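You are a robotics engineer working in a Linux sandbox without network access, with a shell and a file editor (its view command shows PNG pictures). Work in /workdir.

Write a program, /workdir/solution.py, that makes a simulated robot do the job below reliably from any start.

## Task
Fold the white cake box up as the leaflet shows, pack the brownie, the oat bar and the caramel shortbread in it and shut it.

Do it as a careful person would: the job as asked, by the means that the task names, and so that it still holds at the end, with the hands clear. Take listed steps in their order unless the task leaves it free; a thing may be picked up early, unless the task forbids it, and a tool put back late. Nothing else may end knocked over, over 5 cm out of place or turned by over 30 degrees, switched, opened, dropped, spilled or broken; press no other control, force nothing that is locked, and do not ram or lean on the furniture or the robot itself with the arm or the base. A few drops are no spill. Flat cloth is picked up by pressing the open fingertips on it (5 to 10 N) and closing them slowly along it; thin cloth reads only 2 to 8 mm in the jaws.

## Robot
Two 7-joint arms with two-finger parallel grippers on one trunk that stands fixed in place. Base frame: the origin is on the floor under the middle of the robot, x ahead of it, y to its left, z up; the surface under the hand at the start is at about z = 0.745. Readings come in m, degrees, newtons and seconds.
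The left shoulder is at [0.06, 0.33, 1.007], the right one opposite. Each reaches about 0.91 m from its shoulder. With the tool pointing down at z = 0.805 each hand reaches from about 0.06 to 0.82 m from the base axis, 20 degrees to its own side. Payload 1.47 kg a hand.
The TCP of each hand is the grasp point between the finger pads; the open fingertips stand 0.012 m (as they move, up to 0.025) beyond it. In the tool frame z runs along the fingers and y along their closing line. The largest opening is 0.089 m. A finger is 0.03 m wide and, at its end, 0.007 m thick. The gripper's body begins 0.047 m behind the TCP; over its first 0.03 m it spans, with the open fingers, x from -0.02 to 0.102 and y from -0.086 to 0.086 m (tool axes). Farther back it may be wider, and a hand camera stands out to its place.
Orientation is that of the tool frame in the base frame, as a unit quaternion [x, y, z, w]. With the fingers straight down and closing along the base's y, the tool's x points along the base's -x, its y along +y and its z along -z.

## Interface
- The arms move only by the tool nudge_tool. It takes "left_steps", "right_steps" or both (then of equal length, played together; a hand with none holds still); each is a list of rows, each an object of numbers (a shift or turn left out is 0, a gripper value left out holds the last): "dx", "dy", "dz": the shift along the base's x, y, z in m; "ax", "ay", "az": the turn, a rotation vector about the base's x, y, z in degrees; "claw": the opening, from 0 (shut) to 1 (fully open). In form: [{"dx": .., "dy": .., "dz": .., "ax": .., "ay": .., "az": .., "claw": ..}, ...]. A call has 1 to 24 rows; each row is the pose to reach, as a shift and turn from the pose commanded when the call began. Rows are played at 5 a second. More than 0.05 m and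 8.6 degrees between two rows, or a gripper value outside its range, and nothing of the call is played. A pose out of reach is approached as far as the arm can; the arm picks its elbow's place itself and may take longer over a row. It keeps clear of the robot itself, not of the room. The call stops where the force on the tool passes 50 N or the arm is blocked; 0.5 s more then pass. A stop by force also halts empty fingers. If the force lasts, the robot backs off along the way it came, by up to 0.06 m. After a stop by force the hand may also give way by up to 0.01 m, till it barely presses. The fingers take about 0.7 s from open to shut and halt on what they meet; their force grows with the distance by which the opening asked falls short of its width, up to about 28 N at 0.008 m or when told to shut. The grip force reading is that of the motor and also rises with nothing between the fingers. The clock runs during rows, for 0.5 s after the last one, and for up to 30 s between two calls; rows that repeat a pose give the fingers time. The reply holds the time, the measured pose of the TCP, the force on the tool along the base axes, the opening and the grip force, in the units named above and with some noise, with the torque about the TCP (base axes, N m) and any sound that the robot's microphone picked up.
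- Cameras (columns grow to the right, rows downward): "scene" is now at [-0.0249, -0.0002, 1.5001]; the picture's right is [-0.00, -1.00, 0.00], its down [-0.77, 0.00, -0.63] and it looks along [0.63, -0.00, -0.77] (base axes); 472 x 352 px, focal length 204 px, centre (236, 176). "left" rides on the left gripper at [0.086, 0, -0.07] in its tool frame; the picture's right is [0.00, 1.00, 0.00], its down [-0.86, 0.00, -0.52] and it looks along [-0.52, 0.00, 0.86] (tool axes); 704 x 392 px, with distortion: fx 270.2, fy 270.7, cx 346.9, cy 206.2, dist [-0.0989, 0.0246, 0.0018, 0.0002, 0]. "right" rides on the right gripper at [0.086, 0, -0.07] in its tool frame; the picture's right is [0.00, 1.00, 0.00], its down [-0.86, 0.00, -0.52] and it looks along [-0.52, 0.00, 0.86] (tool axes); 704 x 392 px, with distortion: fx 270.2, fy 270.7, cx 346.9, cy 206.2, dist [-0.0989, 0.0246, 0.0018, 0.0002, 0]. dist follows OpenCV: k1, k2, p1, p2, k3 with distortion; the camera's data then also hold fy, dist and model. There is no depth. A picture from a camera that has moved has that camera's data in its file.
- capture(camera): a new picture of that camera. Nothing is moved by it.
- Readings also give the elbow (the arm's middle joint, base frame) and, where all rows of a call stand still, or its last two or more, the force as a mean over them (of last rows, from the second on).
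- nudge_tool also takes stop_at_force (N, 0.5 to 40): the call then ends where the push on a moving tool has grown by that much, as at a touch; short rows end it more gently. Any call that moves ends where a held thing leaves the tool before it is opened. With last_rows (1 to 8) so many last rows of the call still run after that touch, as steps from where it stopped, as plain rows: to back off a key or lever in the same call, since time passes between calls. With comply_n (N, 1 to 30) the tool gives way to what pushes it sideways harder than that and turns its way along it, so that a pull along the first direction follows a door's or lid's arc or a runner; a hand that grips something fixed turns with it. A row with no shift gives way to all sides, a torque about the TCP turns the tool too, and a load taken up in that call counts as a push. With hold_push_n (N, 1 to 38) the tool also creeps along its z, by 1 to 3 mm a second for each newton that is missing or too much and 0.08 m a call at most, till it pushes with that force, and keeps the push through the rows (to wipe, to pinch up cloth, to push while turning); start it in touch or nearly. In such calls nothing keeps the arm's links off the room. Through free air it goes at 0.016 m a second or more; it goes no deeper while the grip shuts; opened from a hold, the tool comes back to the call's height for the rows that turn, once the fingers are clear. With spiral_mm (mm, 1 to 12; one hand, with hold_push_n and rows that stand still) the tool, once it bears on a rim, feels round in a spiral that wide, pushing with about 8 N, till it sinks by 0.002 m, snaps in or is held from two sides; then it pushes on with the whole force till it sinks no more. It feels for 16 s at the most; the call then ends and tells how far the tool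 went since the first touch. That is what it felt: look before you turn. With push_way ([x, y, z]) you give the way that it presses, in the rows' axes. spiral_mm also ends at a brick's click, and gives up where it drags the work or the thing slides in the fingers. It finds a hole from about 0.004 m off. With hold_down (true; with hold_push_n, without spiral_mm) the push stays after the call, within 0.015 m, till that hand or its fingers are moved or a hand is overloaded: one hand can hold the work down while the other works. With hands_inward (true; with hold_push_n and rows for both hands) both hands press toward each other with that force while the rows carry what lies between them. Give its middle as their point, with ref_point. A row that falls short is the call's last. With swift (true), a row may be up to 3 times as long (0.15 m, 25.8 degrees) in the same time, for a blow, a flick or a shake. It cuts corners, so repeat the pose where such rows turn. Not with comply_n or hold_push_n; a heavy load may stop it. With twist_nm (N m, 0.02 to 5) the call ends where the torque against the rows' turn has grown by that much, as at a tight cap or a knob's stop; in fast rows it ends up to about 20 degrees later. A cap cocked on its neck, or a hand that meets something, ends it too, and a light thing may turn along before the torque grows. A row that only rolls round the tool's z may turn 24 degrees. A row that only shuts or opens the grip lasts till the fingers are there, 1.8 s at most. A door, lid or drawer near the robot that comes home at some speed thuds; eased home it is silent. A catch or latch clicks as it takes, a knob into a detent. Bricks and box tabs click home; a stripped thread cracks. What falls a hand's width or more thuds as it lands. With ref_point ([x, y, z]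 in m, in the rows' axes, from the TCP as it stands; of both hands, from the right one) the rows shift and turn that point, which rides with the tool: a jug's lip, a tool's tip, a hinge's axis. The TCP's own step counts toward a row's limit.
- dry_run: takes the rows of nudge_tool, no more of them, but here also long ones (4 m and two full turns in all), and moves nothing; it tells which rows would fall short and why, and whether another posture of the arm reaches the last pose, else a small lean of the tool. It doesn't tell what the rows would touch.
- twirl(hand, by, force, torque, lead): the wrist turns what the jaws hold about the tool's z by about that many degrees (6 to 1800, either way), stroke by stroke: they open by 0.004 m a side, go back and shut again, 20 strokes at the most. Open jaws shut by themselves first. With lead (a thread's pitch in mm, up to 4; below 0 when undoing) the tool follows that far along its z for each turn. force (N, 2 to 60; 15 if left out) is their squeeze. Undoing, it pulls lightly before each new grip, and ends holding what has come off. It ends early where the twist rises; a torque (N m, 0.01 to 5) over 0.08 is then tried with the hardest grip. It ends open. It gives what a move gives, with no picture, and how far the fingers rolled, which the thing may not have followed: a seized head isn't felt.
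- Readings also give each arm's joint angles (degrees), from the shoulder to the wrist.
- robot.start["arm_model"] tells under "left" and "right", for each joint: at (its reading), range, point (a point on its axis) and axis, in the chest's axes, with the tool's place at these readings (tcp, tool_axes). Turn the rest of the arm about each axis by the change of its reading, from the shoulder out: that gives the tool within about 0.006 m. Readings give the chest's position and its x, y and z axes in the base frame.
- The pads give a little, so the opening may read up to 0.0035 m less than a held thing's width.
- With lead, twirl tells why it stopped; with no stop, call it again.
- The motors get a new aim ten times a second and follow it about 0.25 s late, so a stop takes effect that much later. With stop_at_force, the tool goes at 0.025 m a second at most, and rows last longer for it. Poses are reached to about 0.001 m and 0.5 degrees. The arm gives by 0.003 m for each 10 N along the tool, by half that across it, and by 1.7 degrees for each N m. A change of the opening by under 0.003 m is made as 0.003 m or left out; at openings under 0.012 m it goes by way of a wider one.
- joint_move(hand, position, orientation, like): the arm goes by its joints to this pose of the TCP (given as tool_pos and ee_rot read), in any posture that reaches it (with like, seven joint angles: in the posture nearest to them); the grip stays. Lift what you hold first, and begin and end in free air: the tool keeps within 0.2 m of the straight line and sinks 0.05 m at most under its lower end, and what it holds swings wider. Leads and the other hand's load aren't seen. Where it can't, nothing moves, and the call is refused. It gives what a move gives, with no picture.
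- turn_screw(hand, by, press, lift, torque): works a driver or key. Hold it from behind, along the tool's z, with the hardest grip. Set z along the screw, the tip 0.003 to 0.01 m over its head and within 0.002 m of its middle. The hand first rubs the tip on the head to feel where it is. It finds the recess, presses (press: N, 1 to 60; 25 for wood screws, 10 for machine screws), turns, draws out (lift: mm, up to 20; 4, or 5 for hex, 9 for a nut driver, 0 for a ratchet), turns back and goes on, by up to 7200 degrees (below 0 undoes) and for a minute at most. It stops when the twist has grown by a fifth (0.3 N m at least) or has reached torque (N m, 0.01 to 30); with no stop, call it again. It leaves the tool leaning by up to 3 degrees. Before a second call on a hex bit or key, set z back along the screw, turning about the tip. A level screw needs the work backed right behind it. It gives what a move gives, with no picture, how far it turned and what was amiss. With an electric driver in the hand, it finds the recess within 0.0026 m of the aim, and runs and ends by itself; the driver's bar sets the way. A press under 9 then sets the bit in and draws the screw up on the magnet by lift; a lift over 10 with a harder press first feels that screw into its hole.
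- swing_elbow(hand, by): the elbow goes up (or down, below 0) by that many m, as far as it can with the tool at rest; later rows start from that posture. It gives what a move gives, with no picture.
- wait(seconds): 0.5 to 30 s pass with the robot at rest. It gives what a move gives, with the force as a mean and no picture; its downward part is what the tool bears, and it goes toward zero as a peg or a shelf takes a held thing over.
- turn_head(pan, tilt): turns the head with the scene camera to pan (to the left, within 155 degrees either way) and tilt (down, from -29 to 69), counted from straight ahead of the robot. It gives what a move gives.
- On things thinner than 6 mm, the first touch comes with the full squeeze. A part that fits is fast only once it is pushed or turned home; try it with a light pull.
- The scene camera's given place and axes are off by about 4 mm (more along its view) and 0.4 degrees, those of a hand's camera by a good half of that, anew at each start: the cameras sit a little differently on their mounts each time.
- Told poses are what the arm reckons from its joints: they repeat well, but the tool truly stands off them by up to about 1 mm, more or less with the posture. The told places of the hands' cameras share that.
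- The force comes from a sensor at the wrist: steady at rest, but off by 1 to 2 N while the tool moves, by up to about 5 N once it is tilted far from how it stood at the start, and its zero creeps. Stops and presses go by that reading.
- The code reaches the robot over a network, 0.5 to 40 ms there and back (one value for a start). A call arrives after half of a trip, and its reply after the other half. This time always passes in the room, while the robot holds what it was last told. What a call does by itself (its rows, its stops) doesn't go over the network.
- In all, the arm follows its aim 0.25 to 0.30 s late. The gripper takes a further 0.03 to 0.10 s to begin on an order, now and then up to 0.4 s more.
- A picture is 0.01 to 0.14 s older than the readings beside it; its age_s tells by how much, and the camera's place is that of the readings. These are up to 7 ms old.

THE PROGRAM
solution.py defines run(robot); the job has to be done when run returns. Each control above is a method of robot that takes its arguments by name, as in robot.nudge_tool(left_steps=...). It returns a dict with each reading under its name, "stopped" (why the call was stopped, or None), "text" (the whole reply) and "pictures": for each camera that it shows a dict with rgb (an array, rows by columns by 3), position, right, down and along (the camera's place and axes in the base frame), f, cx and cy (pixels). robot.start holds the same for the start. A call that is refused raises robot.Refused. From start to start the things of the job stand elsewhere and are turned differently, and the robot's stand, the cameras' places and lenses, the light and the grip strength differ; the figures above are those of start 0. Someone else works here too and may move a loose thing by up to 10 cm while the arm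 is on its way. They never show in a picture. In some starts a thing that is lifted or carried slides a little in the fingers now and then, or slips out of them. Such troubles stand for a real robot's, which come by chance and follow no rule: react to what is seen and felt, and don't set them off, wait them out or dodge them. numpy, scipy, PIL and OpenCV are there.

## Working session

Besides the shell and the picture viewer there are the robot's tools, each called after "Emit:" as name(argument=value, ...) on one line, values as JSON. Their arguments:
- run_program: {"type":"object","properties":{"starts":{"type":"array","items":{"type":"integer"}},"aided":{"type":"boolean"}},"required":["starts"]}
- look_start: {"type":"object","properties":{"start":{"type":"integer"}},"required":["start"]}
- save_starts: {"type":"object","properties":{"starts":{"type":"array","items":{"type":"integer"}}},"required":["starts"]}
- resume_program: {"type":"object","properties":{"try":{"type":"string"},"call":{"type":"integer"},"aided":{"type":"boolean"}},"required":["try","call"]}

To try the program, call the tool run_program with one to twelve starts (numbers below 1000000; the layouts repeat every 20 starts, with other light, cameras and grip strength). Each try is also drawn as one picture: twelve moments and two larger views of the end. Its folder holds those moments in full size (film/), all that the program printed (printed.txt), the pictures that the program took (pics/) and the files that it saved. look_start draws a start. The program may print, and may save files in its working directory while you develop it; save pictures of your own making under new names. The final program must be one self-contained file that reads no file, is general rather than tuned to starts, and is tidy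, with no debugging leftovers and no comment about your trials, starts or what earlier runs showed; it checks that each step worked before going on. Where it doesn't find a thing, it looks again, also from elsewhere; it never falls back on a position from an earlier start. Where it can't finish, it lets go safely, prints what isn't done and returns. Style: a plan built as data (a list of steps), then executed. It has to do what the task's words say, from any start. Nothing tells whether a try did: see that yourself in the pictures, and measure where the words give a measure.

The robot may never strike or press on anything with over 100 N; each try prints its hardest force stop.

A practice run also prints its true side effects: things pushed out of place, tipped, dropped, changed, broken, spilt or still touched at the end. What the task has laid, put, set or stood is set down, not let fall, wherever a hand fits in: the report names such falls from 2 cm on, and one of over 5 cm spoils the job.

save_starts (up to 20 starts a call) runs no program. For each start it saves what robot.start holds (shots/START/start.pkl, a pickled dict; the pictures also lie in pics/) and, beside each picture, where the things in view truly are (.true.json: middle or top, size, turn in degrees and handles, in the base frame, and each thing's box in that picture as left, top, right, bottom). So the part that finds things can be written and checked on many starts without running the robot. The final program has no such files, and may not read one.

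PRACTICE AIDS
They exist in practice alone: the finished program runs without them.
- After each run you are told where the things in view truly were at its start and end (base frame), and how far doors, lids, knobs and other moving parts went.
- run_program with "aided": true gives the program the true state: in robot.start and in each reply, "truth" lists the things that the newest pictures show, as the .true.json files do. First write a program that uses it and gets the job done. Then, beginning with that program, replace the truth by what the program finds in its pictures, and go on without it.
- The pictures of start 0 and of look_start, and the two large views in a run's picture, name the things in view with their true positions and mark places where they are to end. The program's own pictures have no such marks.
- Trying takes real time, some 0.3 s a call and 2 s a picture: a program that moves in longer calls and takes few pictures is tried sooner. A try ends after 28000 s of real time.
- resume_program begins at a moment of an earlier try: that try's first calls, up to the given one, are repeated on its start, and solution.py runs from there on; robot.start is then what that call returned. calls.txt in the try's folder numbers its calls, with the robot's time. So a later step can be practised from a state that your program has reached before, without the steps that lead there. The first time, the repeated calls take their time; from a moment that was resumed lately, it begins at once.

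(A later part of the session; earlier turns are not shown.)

```bash
cd /workdir; cat src/h_fold.py
```

```text
# ---------------------------------------------------------------- bringing the box to the work place

SIDE = {-1: "near", 1: "far"}
WIDE_LOOK = {"left": (Aim(np.array([470.0, 400.0, 1020.0]), down(90), 0.0), [-10, 0, 0, 110, 0, 70, 80]),
             "right": (Aim(np.array([470.0, -300.0, 1020.0]), down(-90), 0.0), [10, 0, 0, 110, 0, 70, 100])}
SLIDE_LEAN = {"left": turn("x", -10) * down(0), "right": turn("x", 10) * down(0)}


def over_blank(job, z, pose=None):
    return {hand: job.at(point + UP * z, SLIDE_LEAN[hand], pose=pose) for hand, point in zip(HANDS, SLIDE_POINTS)}


def together(stages):
    return {hand: [stage[hand] for stage in stages] for hand in HANDS}


def stand_back(job):
    for hand in HANDS:
        job.go(hand, [shifted(job.aims[hand], UP * max(1020 - job.aims[hand].position[2], 0))])
        job.jump(hand, *WIDE_LOOK[hand])


def survey(job):
    """Find the blank from afar and from above, and map the table round it."""
    job.move({hand: [job.aims[hand]._replace(width=0.0)] for hand in HANDS})
    views = job.views("left", "right")
    stand_back(job)
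    views += job.views(*CAMERAS)
    job.find_blank(views)
    job.move(together([over_blank(job, 170)]))
    views += job.views("left", "right")
    job.find_blank(views)
    card, view = place(patch(-70, 70, -100, 100), *job.pose), views[-1]
    job.white = np.median(view.sample(view.rgb, view.pixels(card[None, view.shows(card)]))[0], axis=0)
    job.table = Table(views, job.box)


def slide_blank(job):
    """Slide the flat blank under both hands' fingertips to where both arms reach all round it."""
    goal = job.table.best_place(FOLDING_PRINT)
    for _ in range(6):
        job.move(together([over_blank(job, 70)]))
        job.look()
        if (np.abs(job.pose - goal) < (7, 10, 3)).all():
            return
        way = job.table.way(job.pose, goal + np.clip(0.6 * (goal - job.pose), (-14, -20, -7), (14, 20, 7)))
        job.move(together([over_blank(job, 70), over_blank(job, 12)]))
        job.move(together([over_blank(job, -2)]), 3)
        job.move(together([over_blank(job, -2, pose) for pose in [job.pose] * 3 + list(way)]), 10, hold_push_n=11, push_way=[0, 0, -1])
        job.move(together([over_blank(job, z, way[-1]) for z in (1, 4, 8, 70)]))
        for hand in HANDS:
            job.settle(hand)
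        job.box.update(zip(POSE, job.pose + 0.75 * (way[-1] - job.pose)))
    raise Trouble("the blank does not slide to the work place")


def slide_tray(job):
    """Drag the half-made box by its floor to where its lid can be worked."""
    goal = job.table.best_place(CLOSING_PRINT)
    if np.linalg.norm((job.pose - goal)[:2]) > 15:
        job.pin(DRAG_PIN)
        shift = np.r_[(goal - job.pose)[:2], 0]
        job.go("right", [shifted(job.aims["right"], shift)], 8)
        job.box.update(x=goal[0], y=goal[1])
        job.unpin()


# ---------------------------------------------------------------- folding

SIDE_PINS = {1: Pin("right", (0, -15), turn("x", 20) * down(-90), 26), -1: Pin("left", (0, 15), turn("x", -28) * down(90), 26)}
FRONT_PIN = Pin("left", (0, 60), turn("x", -20) * down(90), 24)
DRAG_PIN = Pin("right", (0, 0), turn("x", 10) * down(-90), 8)
BACK_PIN = Pin("right", (38, -52), turn("y", 6) * turn("x", 11) * down(-90), 15)
LID_PIN = Pin("right", (0, 25), turn("x", 28) * down(0), 29)


def polar(angle, along, across=0.0):
    return along * cs(angle) + across * cs(angle - 90)


class Stroke:
    """Moves of a shut hand's narrow face in the upright plane across a crease: outward from it, and up."""

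    FACE = (-15, 0, 0)

    def __init__(self, job, hand, crease, way):
        self.job, self.hand, self.crease = job, hand, np.r_[crease, 0]
        self.axes = np.array([np.r_[cs(way), 0], UP])
        self.rotation = turn("z", way) * turn("y", 1.5) * down(0)

    def at(self, point):
        return self.job.at(self.crease + point @ self.axes, self.rotation, 0, self.FACE)

    def go(self, points, step=35.0, **options):
        self.job.go(self.hand, [self.at(point) for point in points], step, **options)

    def where(self):
        return self.axes @ (self.job.tip(self.hand, self.FACE) - self.crease)

    def felt(self):
        return self.axes @ self.job.force(self.hand)

    def braced(self, points, force, step):
        """Go through points while the hand that holds down leans outward by this much more."""
        job, holder = self.job, self.job.pinned.hand
        lean = give(holder, job.aims[holder], turn("z", job.box["yaw"]).apply(self.axes[0] * force))
        job.move({self.hand: [self.at(point) for point in points], holder: [shifted(job.aims[holder], lean)] * len(points)}, step)

    def lift(self, length, force, angle):
        """Press on the edge of a flap that lies flat and take it up by friction. Gives the edge's distance."""
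        for _ in range(3):
            self.go([(length + 6, 70), (length + 6, 20)])
            if self.job.go(self.hand, [self.at((length + 6, 5))], 5, stop_at_force=8):
                raise Trouble("something lies beside the flap")
            self.go([(length + 6, -2.5), (length - 2, -3)], 2)
            floor, loaded = self.where()[1], np.array([length - 2 - force / 3, -4])
            self.braced([loaded], force / 2, 1.5)
            for _ in range(4):
                push, bearing = self.felt()
                if abs(force - push) < force / 12 and 1 < bearing < 5:
                    break
                loaded += np.clip((push - force) / 1.6, -5, 5), np.clip((bearing - 3) / 2.5, -2, 2)
                self.go([loaded], 1)
            reach = self.where()[0]
            slack = loaded - (reach, floor - 1.5)
            self.go([polar(a, reach) + (0, floor) + slack * (1 + min(a, 20) / 150, 1) for a in np.linspace(0, angle, 13)], 20)
            if np.linalg.norm(self.felt()) > 3:
                return reach
            self.drop(length, force)
            self.go([(length + 6, 70)])
            self.job.look()
        raise Trouble("the flap slips off the fingers")

    def drop(self, length, force):
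        self.braced([(length + 5, self.where()[1] - 6)], -force / 2, 5)


def fold_side(job, side):
    """Lift a side, push it upright and work its crease until it stays there."""
    pin = SIDE_PINS[side]
    hand = "left" if side > 0 else "right"
    stroke = Stroke(job, hand, (side * 86.5, pin.point[1]), 90 - side * 90)
    job.unpin()
    job.travel(hand, job.at((side * 60, side * 170, 120), stroke.rotation), stroke.at((57, 100)))
    job.pin(pin, (side * 3, 0))
    rise = [(polar(a, 51.5, 1.5)[0] - 4, min(39.5, 51.5 * cs(a)[1] - 3.4)) for a in range(14, 91, 10)]
    if job.box[SIDE[side] + " side"] < 8:
        stroke.lift(51.5, 14.5, 34)
        stroke.drop(51.5, 14.5)
    stroke.crease[1] = side * 20
    stroke.go([(57.5, 20), (57.5, 2)], 10)
    stroke.go([(47.2, 2)] + rise[:3], 4)
    stroke.rotation = turn("x", -side * 10) * stroke.rotation
    stroke.go(rise[3:], 6.5)

    def on(angle):
        return polar(angle, 40, 1.5) + (0, 1.5)

    deepest = on(159) - (0, 5)
    for _ in range(3):
        stroke.go([on(a) for a in range(80, 141, 12)] + [(on(140) + deepest) / 2, deepest], 10)
        for _ in range(3):
            missing = on(159) - stroke.where()
            if missing[1] > -1:
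                break
            deepest = deepest + missing * (1, 1.1)
            stroke.go([deepest], 2)
        stroke.go([on(a) for a in range(140, 60, -12)], 15)
    stroke.go([(20, 100)])


def span(start, end, step=8):
    return np.linspace(start, end, int(abs(end - start) / step) + 2)[1:]


def fold_ear(job, side, end):
    """Grip an ear from above and turn it far in, a few times, so that it stays square."""
    hand, pin, cycles = ("left", BACK_PIN, 4) if end > 0 else ("right", FRONT_PIN, 3)
    upright, flap = np.array([side * 0.035, 0, 1]), np.array([0.0, end, 0.0])
    rest = job.box[SIDE[side] + (" back ear" if end > 0 else " front ear")]
    first, wide = (rest, 40) if rest > 30 else (max(rest, -25), 80)

    def at(angle, width=0.0, above=0.0):
        twist = turn(unit(upright) * side * end, angle)
        point = np.array([side * 86.5, end * 88.2, 1.5]) + upright * (33 + above) + twist.apply(flap * 46)
        return job.at(point, twist * aim(-upright, -side * flap), width)

    if job.pinned is not pin:
        job.unpin()
        job.travel(hand, job.at((-60, end * 170, 120), down(0)))
    job.pin(pin, (0, end * 3))
    job.travel(hand, at(first, wide, 70))
    job.go(hand, [at(first, wide * share) for share in (1, 0.75, 0.5, 0.25, 0.05, 0, 0)], 15)
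    for start in [first] + [86] * (cycles - 1):
        job.go(hand, [at(a) for a in (*span(start, 160), *span(160, 86))])
    job.go(hand, [at(86, 10), at(86, 20), at(86, 24), at(86, 24, 75)])


def raise_front_wall(job):
    """Curl the inner wall up, raise the front wall by it and crease both over the box."""
    stroke = Stroke(job, "right", (0, -91.5), -90)
    job.pin(FRONT_PIN, (0, -3))
    job.travel("right", stroke.at((114, 110)))
    job.look()
    if sum(job.box[name] for name in ("front wall", "wall top", "inner wall")) < 15:
        curl = Stroke(job, "right", (0, -146), -90)
        curl.lift(54, 13, 60)
        curl.drop(54, 13)
    stroke.go([(114, 25), (114, 4)], 15)
    reach = 105
    for _ in range(6):
        stroke.go([(reach, 4)], 3)
        missing = 5 - stroke.felt()[0]
        if missing < 1.5 or job.box["front wall"] > 15:
            break
        reach -= min(missing / 1.5, 3)
    stroke.go([polar(a, np.interp(a, (15, 45), (reach + 1, 101))) - (0, 10) for a in range(15, 100, 10)], 10)
    over = [polar(a, 42, 1.5) + (-3.3, 52.7) for a in range(110, 171, 10)]
    stroke.go(over, 8)
    stroke.go(over[::-1] + [(10, 92), (55, 85), (55, 130)], 20)


def roll_front_wall(job):
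    """Roll the inner wall over the ears between the open jaws, pinch it to the wall and press its tabs home."""
    def jaws(inner, outer, z):
        return job.at((35, -91.5 - (inner + outer) / 2, z), down(0), outer - inner)

    def on_inner_wall(wall, bend):
        reach, z = polar(wall, 51.2) + polar(wall + 10, 6.6) + polar(wall + bend, 35, 1.5) + (0, 1.5)
        return jaws(reach + 7, reach + 67, z)

    def tucking(angle):
        return jaws(-2 - angle / 15 - 36 * cs(angle)[0], np.interp(angle, (10, 30), (12, 1.5)), 60 - angle / 15 - 36 * cs(angle)[1])

    if job.box["front wall"] < 25:
        raise_front_wall(job)
    job.pin(FRONT_PIN, (0, -2))
    job.travel("right", jaws(72, 132, 125))
    job.go("right", [jaws(72, 132, 76)], 15)
    job.go("right", [on_inner_wall(wall, 50) for wall in range(50, 91, 10)]
           + [on_inner_wall(90, 65), on_inner_wall(90, 75), jaws(-36, 16, 61)], 6)
    for angles in (range(10, 51, 10), range(60, 91, 10)):
        job.go("right", [tucking(a) for a in angles], 2)
        if np.linalg.norm(job.force("right")) > 22:
            raise Trouble("the inner wall jams")
    job.go("right", [jaws(-8.1, 1.5, 18)._replace(width=0)] * 3)
    if not 5.5 < job.measured("right").width < 16:
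        raise Trouble("the jaws do not hold the rolled wall")
    job.go("right", [job.at((35, -88.5, 19), down(0), 16), job.at((38, -88.5, 13), turn("y", 12) * down(0), 16)], 2)
    job.grip("right", 0, 0, 0)
    job.unpin()
    presser = turn("y", -15) * turn("x", -20) * down(90)
    job.go("left", [job.at((-55, 0, 90), presser), job.at((-55, -82, 80), presser)], 20)
    job.go("left", [job.at((-55, -82, 60), presser)], 3)
    job.clicks = 0
    for force in (15, 25, 35):
        job.press("left", -UP * force)
    for width in (3, 6, 8, 0, 3, 6, 8, 10):
        if job.clicks < 2:
            job.grip("right", width, width, width)
    job.ease_off("left", 40)
    job.go("left", [job.at((-50, 90, 110), presser)])
    job.grip("right", 12, 16, 20, 30, 40)
    job.go("right", [shifted(job.aims["right"], UP * 100)], 20)
    if job.clicks < 2:
        raise Trouble("the tabs have not clicked home")


def lid_frame(wall, lid):
    """For these angles of back wall and lid: the lid's crease, the way along the lid, and its inner normal."""
    return np.r_[0, polar(wall, 51) + (91.6, 1.5)], np.r_[0, cs(wall + lid)], np.r_[0, cs(wall + lid + 90)]


def on_tuck(job, wall, lid, tuck, width=0.0, out=22.0, pull=0.0):
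    crease, along, normal = lid_frame(wall, lid)
    flap = cs(tuck) @ np.array([along, normal])
    return job.at(crease + along * (174 + pull) + flap * out, aim(-flap, np.array([1, 0, 0])), width)


def lift_lid(job):
    """Lift the lid by its end until it stays high enough to be gripped."""
    stroke = Stroke(job, "left", (0, 142.6), 90)
    job.travel("left", stroke.at((223.5, 120)))
    job.pin(LID_PIN, (0, 1))
    reach = stroke.lift(218.5, 9, 22)
    stroke.go([polar(a, reach - depth) for a, depth in ((26, 5), (30, 4), (34, 3), (38, 2), (42, 1))], 10)
    stroke.go([polar(a, reach + 3) - (0, 6) for a in (36, 28, 20)] + [(reach + 15, 60), (reach + 15, 130)], 25)


def raise_back_wall(job):
    """Take the lid by its tuck and swing the back wall upright with it, twice."""
    job.pin(LID_PIN, (0, -2))
    wall, lid = job.box["back wall"], job.box["lid"]
    tuck = max(0, 30 - wall - lid)
    job.travel("left", on_tuck(job, wall, lid, tuck, 60, 80))
    job.go("left", [on_tuck(job, wall, lid, tuck, width) for width in (60, 45, 30, 15, 3, 0, 0)], 20)
    for angles in ((*span(wall, 20, 5), *span(20, 99, 10), *span(99, 32, 10)), (*span(32, 99, 10), *span(99, 32, 10))):
        job.go("left", [on_tuck(job, a, 12, max(0, tuck - a), pull=3) for a in angles])
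    job.go("left", [on_tuck(job, 32, 12, 0, width) for width in (10, 20, 40, 60)] + [on_tuck(job, 32, 12, 0, 60, 80)])


def fold_wing(job, side):
    """Twist a wing over, then pinch it flat on the lid so that it stays square."""
    job.pin(LID_PIN, (side * 3.5, 0))
    crease, along, normal = lid_frame(job.box["back wall"], job.box["lid"])
    flap, rest = np.array([side, 0.0, 0.0]), job.box[SIDE[side] + " wing"]

    def tool(tilt):
        return aim(-cs(tilt) @ np.array([along, flap]), flap)

    def gripping(angle, width=0.0, tilt=14, out=36, up=134):
        twist = turn(np.cross(flap, normal), angle)
        return job.at(crease + along * up + flap * 81.7 + twist.apply(flap * out), twist * tool(tilt), width)

    def jaws(out, front, back):
        point = crease + along * 141 + flap * out + normal * (front + back) / 2
        return job.at(point, tool(np.interp(out, (65, 112), (22, 8))), front - back, Stroke.FACE)

    def pressing(angle):
        out, front = polar(angle, 36, 1.5)
        return jaws(81.7 + out, front - np.interp(angle, (90, 170), (2, 0)), -1.5 - np.interp(angle, (105, 128), (12, 0)))

    rolls = [turn(along, angle) * aim(-along, np.array([1.0, 0, 0])) for angle in range(0, -91 + side * 90, -60)]
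    job.travel("left", job.at(crease + along * 255 + (60, 0, 0), rolls[0], 60))
    job.go("left", [job.at(crease + along * 255 + roll.apply([120, 0, 0]) * (1, 0, 0), roll, 60) for roll in rolls])
    if rest < 40:
        job.go("left", [gripping(rest, 60, 0, 40, 200)] + [gripping(rest, width) for width in (60, 45, 30, 15, 3, 0, 0)], 20)
        job.go("left", [gripping(a) for a in (*span(rest, 126), *span(126, 63))] + [gripping(63, w) for w in (10, 20, 30)]
               + [gripping(63, 30, 10, 45, 180), gripping(0, 44, 5, 50, 180)])
    job.go("left", [jaws(112, 29, -14)], 20)
    job.go("left", [pressing(a) for a in range(70, 131, 10)], 6)
    job.go("left", [pressing(a) for a in range(140, 171, 10)] + [jaws(46, 1.5, 1.5)] * 3, 3)
    job.go("left", [pressing(a) for a in range(160, 69, -10)], 8)
    job.go("left", [jaws(112, 29, -14), job.at(crease + along * 190 + flap * 120, tool(0), 43),
                    job.at(crease + along * 255 + flap * 100, tool(0), 43)])


def fold_tuck(job):
    """Twist the tuck over."""
    job.pin(LID_PIN)
    wall, lid, rest = (job.box[name] for name in ("back wall", "lid", "tuck"))
    job.travel("left", on_tuck(job, wall, lid, rest, 60, 96))
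    job.go("left", [on_tuck(job, wall, lid, rest, width, 24) for width in (60, 45, 30, 15, 3, 0, 0)], 20)
    job.go("left", [on_tuck(job, wall, lid, a, 0, 24, 1) for a in (*span(rest, 106, 6), *span(106, 50, 6))])
    job.go("left", [on_tuck(job, wall, lid, 50, width, 24) for width in (10, 20, 40)] + [on_tuck(job, wall, lid, 50, 40, 90)])
    job.travel("left", job.at((0, 330, 250), turn("x", -30) * down(0)))
    job.unpin()
```

```bash
cd /workdir; cat src/i_pack.py src/j_shut.py src/k_plan.py; cat mk.py; cat lg.sh
```

```text
# ---------------------------------------------------------------- packing

Grip = namedtuple("Grip", "twist size lean")
VANTAGES = [Aim(np.array([x, y, 985.0]), turn("y", -lean) * down(0), OPEN)
            for x, y, lean in ((600, -200, 26), (520, -200, 0), (560, 30, 12), (700, -260, 30))]


def on_cake(cake, grip, width, height=0.0):
    """The aim that holds a cake at a place (x, y, bottom, yaw), with the fingertips 7 mm above its bottom."""
    rotation = turn("z", cake[3] + grip.twist) * turn("y", -grip.lean) * down(0)
    tips = cake[:3] + UP * (7 + 15 * cs(grip.lean)[1] + height)
    return Aim(tips - rotation.apply(UP * tip_reach(grip.size)), rotation, width)


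def in_box(job, name, y=None, bottom=CARD):
    """A cake's place in the box, or a place on its way there."""
    (x, slot_y), yaw = CAKES[name].slot, CAKES[name].yaw
    return np.r_[place((x, slot_y if y is None else y, bottom), *job.pose), job.box["yaw"] + yaw]


def seek_cake(job, name):
    job.travel("right", shifted(job.aims["right"], UP * max(900 - job.aims["right"].position[2], 0)))
    for vantage in VANTAGES:
        job.travel("right", vantage)
        if job.look_for(name, (620, -50), 350):
            return
    raise Trouble(f"the {name} is not found")


def choose_grip(job, name, across):
    """The grip across one of these sizes that has room for the fingers and is in reach with the least lean, or None."""
    kind, cake = CAKES[name], job.cakes[name]
    away = azimuth(cake[:2] - SHOULDER["right"][:2])

    def has_room(grip):
        tips, knuckles = (place(patch(-16, 16, -half, half), *cake[:2], cake[3] + grip.twist) for half in grip.size / 2 + np.array([12, 24]))
        inside = gaps(knuckles, *job.pose, 173, 173) < 0
        return (inside.all() or not inside.any()) and all(
            gaps(tips, *at[[0, 1, 3]], *CAKES[other][:2]).min() > 0 for other, at in job.cakes.items() if other != name)

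    for lean in (0, 8, 16, 22, 30):
        grips = [Grip(twist, kind.length if twist % 180 else kind.width, lean) for twist in (0, 90, 180, 270)]
        for grip in sorted(grips, key=lambda grip: -cs(cake[3] + grip.twist - away)[0]):
            if grip.size in across and has_room(grip) and all(
                    stretch("right", on_cake(cake, grip, 0, height)) < 632 for height in (0, 70)):
                return grip
    return None


def carry(job, name, grip, places, step, **options):
    """Take the held cake through places."""
    way = [on_cake(cake, grip, job.aims["right"].width) for cake in places]
    ended = job.travel("right", *way, step=step, carrying=True, **options)
    if not job.holding():
        raise Trouble(f"the {name} has slipped out of the fingers")
    if ended:
        raise Trouble(f"the {name} meets something on its way")


def pick(job, name, across):
    """Look at a cake from close above, grip it lightly and lift it over the others. Gives the grip."""
    for _ in range(4):
        aimed, grip = job.cakes[name], choose_grip(job, name, across)
        if not grip:
            raise Trouble(f"the fingers cannot get at the {name}")
        opening = min(grip.size + 16, OPEN)
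        job.travel("right", on_cake(aimed, grip, opening, 70))
        if not job.look_for(name, aimed, 110):
            raise Trouble(f"the {name} is no longer there")
        cake = job.cakes[name]
        period = 90 if CAKES[name].length == CAKES[name].width else 180
        cake[3] = aimed[3] + (cake[3] - aimed[3] + period / 2) % period - period / 2
        if np.linalg.norm(cake - aimed) < 12:
            break
    job.go("right", [on_cake(cake, grip, opening, 32)])
    if job.go("right", [on_cake(cake, grip, opening)], 5, stop_at_force=5):
        raise Trouble(f"the fingers meet something beside the {name}")
    width = grip.size - CAKES[name].squeeze
    for _ in range(3):
        job.grip("right", grip.size + 8, grip.size + 4, grip.size + 4)
        job.grip("right", *[width] * 5)
        force = job.reply["right_grasp_force"]
        if 1.3 < force < 6:
            carry(job, name, grip, [cake + (0, 0, z, 0) for z in (4, 10, 33)], 10)
            return grip
        width += np.clip((force - 3) / 2, -1.2, 1.5)
    raise Trouble(f"the {name} is not felt between the fingers")


def set_down(job, name, grip, cake):
    carry(job, name, grip, [cake + (0, 0, 32, 0)], 15)
    carry(job, name, grip, [cake - (0, 0, 0.5, 0)], 4, stop_at_force=9)
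    job.grip("right", *grip.size + np.array([3, 7, 7]))
    job.go("right", [on_cake(cake, grip, grip.size + 7, 30)], 8)
    job.go("right", [on_cake(cake, grip, grip.size + 16, 90)])
    if not job.look_for(name, cake, 60):
        raise Trouble(f"the {name} is not where it was set down")


def packed(job, name):
    """Whether a cake lies in the box, clear of the lid's flaps and of the places of the cakes to come."""
    kind, cake = CAKES[name], job.cakes[name]
    points = place(patch(-kind.length / 2, kind.length / 2, -kind.width / 2, kind.width / 2), *cake[[0, 1, 3]])
    later = list(CAKES)[list(CAKES).index(name) + 1:]
    return gaps(points, *job.pose, 154, 160).max() < 0 and all(
        gaps(points, *in_box(job, other)[[0, 1, 3]], *CAKES[other][:2]).min() > 0 for other in later)


def pack(job, name):
    """Take a cake from where it lies and set it down in its place in the box."""
    kind = CAKES[name]
    seek_cake(job, name)
    job.look()
    if packed(job, name):
        return
    if not choose_grip(job, name, [kind.width]) and job.vacated is not None:
        grip = pick(job, name, [kind.width, min(kind.length, 75)])
        set_down(job, name, grip, np.r_[job.vacated[:3], job.cakes[name][3]])
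    grip = pick(job, name, [kind.width])
    origin = job.cakes[name]
    placing = grip._replace(twist=0)
    try:
        if job.local(origin[:3])[1] < -140:
            carry(job, name, placing, [in_box(job, name, -165, 41), in_box(job, name, -160, 68)], 20)
        else:
            carry(job, name, grip, [origin + (0, 0, 66, 0)], 20)
        job.look()
        carry(job, name, placing, [in_box(job, name, bottom=68)], 15)
        set_down(job, name, placing, in_box(job, name))
    except Trouble:
        if job.holding():
            job.go("right", [shifted(job.aims["right"], UP * 60)], 15)
            carry(job, name, grip, [origin + (0, 0, 70, 0)], 20)
            set_down(job, name, grip, origin)
        raise
    if origin[2] == TABLE + GROUNDS["slate"]:
        job.vacated = origin
    job.look()
    if not packed(job, name):
        raise Trouble(f"the {name} does not lie in its place")


# ---------------------------------------------------------------- shutting

LID_PUSH = ((20, 14, 155, 14), (32, 18, 125, 24), (45, 22, 90, 33), (57, 25, 65, 42), (68, 27, 45, 46), (80, 28, 40, 48),
            (90, 32, 40, 50), (90, 40, 40, 52), (90, 50, 40, 55), (90, 60, 40, 58), (90, 72, 40, 62))


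def behind_lid(job, wall, lid, up, pitch, gap=0.0):
    crease, along, normal = lid_frame(wall, lid)
    return job.at(crease + along * up - normal * (1.5 + gap), turn("x", pitch - 90) * down(0), 0, (0, 7, 0))


def shut_lid(job):
    """Push the lid over from behind, guide its tuck in behind the front wall and press it down."""
    backstop, pusher, presser = (turn("x", lean) * down(0) for lean in (55, 62, 25))

    def on_tuck_face(angle):
        crease = polar(161, 174) + (91.6, 52.5)
        return job.at((0, *crease - polar(angle - 19, 34, 1.5)), pusher)

    job.travel("left", job.at((0, 350, 230), turn("x", -50) * down(0)))
    job.travel("right", job.at((0, -130, 100), backstop))
    job.look()
    job.go("right", [job.at((0, -115, 32), backstop), job.at((0, -98, 32), backstop)], 10)
    job.go("left", [job.at((0, 370, 150), turn("x", -70) * down(0)), behind_lid(job, 18, 12, 160, 14, 10)], 20)
    if job.go("left", [behind_lid(job, *stage) for stage in LID_PUSH], 8, stop_at_force=12):
        raise Trouble("the lid's wings jam")
    job.go("right", [job.at((0, -125, 40), pusher), job.at((0, -135, 110), pusher)])
    job.box.update(dict.fromkeys(("back wall", "near back ear", "far back ear"), 90))
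    job.look({"lid": 70, "tuck": job.box["tuck"]})
    for _ in range(3):
        job.go("right", [on_tuck_face(a) for a in (40, 50, 60, 70, 80, 90, 100, 108)], 6)
        job.go("left", [behind_lid(job, 90, 76, 40, 64)], 3)
        job.move({"left": [behind_lid(job, 90, 82, 40, 67)], "right": [job.at((0, -76.5, 60), pusher)]}, 1.5)
        job.go("right", [job.at((0, -90, 68), pusher), job.at((0, -135, 110), pusher)], 6)
        job.look({"lid": 81, "tuck": 94})
        if job.box["tuck"] > 80:
            break
        job.go("left", [behind_lid(job, *LID_PUSH[-1])], 3)
    else:
        raise Trouble("the tuck does not go in")
    job.go("right", [job.at((0, -100, 115), presser), job.at((0, -68, 100), presser)])
    if job.go("right", [job.at((0, -68, 55), presser)], 3, stop_at_force=10):
        raise Trouble("the lid does not go down")
    job.go("left", [shifted(job.aims["left"], (0, 30, 80))], 15)
    job.go("right", [job.at((0, -68, 62), presser)], 2)
    job.move({"left": [job.at((0, 140, 200), turn("x", -15) * down(0))], "right": [job.at((0, -140, 200), turn("x", 15) * down(0))]})


# ---------------------------------------------------------------- the plan

Step = namedtuple("Step", "name action arguments result", defaults=((), {}))
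Angle = namedtuple("Angle", "usual least most", defaults=(-90, 130))
PLAN = [
    Step("find the blank", survey),
    Step("slide the blank to the work place", slide_blank),
    Step("fold the far side up", fold_side, (1,),
         {"far side": Angle(89, 84, 96), "far front ear": Angle(-38), "far back ear": Angle(-38)}),
    Step("fold the near side up", fold_side, (-1,),
         {"near side": Angle(89, 84, 96), "near front ear": Angle(-38), "near back ear": Angle(-38)}),
    Step("fold the near front ear in", fold_ear, (-1, -1), {"near front ear": Angle(85, 81, 100)}),
    Step("fold the far front ear in", fold_ear, (1, -1), {"far front ear": Angle(85, 81, 100)}),
    Step("raise the front wall", raise_front_wall, (),
         {"front wall": Angle(45, 25, 60), "wall top": Angle(5), "inner wall": Angle(33)}),
    Step("roll the front wall over the ears", roll_front_wall, (),
         {"front wall": Angle(90, 85, 96), "wall top": Angle(80), "inner wall": Angle(100, 90)}),
    Step("slide the box to the packing place", slide_tray),
    Step("fold the near back ear in", fold_ear, (-1, 1), {"near back ear": Angle(86, 84, 100)}),
    Step("fold the far back ear in", fold_ear, (1, 1), {"far back ear": Angle(86, 84, 100)}),
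    Step("lift the lid", lift_lid, (), {"lid": Angle(11, 8, 30), "tuck": Angle(1)}),
    Step("raise the back wall", raise_back_wall, (), {"back wall": Angle(28, 18, 50), "lid": Angle(12, 0, 30), "tuck": Angle(0)}),
    Step("fold the far wing", fold_wing, (1,), {"far wing": Angle(91, 85, 100)}),
    Step("fold the near wing", fold_wing, (-1,), {"near wing": Angle(91, 85, 100)}),
    Step("fold the tuck", fold_tuck, (), {"tuck": Angle(49, 38, 70)}),
    Step("pack the brownie", pack, ("brownie",)),
    Step("pack the oat bar", pack, ("oat bar",)),
    Step("pack the caramel shortbread", pack, ("caramel shortbread",)),
    Step("shut the lid", shut_lid, (), {"back wall": Angle(88, 84, 96), "lid": Angle(92, 85, 98)}),
]


def recover(job, step):
    """Let go and see what has become of the box, from high above if it cannot be seen from here."""
    job.let_go()
    if job.table:
        folds = {name: job.box[name] for name in step.result}
        try:
            job.look(folds)
        except Trouble:
            stand_back(job)
            job.look(folds)


def carry_out(job, step):
    """Do a step and check its result, up to three times. Tells whether it is done."""
    troubled = False
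    for _ in range(3):
        try:
            if troubled:
                recover(job, step)
            step.action(job, *step.arguments)
            if step.result:
                job.look({name: angle.usual for name, angle in step.result.items()})
            troubled = False
            wrong = [f"the {name} stands at {job.box[name]:.0f} degrees" for name, angle in step.result.items()
                     if not angle.least <= job.box[name] <= angle.most]
            if not wrong:
                return True
            print(f"{step.name}: {', '.join(wrong)}")
        except Trouble as trouble:
            troubled = True
            print(f"{step.name}: {trouble}")
    return False


def run(robot):
    job = Job(robot)
    for number, step in enumerate(PLAN):
        if not carry_out(job, step):
            job.let_go()
            print("Not done:", "; ".join(step.name for step in PLAN[number:]))
            return
    print("The cakes are packed and the box is shut.")
"""mk.py MODE [stop=N] [from=RUNDIR:STEP] [tries=N]"""
import sys,glob,pickle,base64
mode=sys.argv[1]; o=dict(a.split('=') for a in sys.argv[2:])
src=''.join(open(f).read() for f in sorted(glob.glob('src/*.py')))
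if mode!='final':
    state=''
    if 'from' in o:
        d,k=o['from'].split(':'); d=glob.glob('runs/'+d)[0]; s=pickle.load(open(d+'/states.pkl','rb'))[int(k)]; state=base64.b64encode(s).decode()
        print('resume',d,'call',pickle.loads(s)['calls'])
    if 'tries' in o: src=src.replace('troubled = False\n    for _ in range(3):','troubled = False\n    for _ in range(%s):'%o['tries'])
    src+=f'\nMODE={mode!r}; STOP={o.get("stop")}; STATE={state!r}\n'+open('dev/aid.py').read()
    if 'extra' in o: src+=open(o['extra']).read()
open('solution.py','w').write(src); compile(src,'s','exec'); print(len(src.split('\n')),'lines')
#!/bin/bash
# lg.sh RUN_start STEP [head] [cols]
awk -v s="$2" '/^== /{on=($2==s)} on' runs/$1/log.txt | sed 's/stopped in row \([0-9]*\) ([a-z]* hand): the force on the tool changed.*/TOUCH\1/; s/out of reach, approached as far as the arm can/OOR/; s/   */ /g; s/\[ /[/g; s/w0.0\/2[0-9] //g; s/ |\[0 0 [12]\] t0//' | cut -c1-${4:-170} | head -${3:-80}
```

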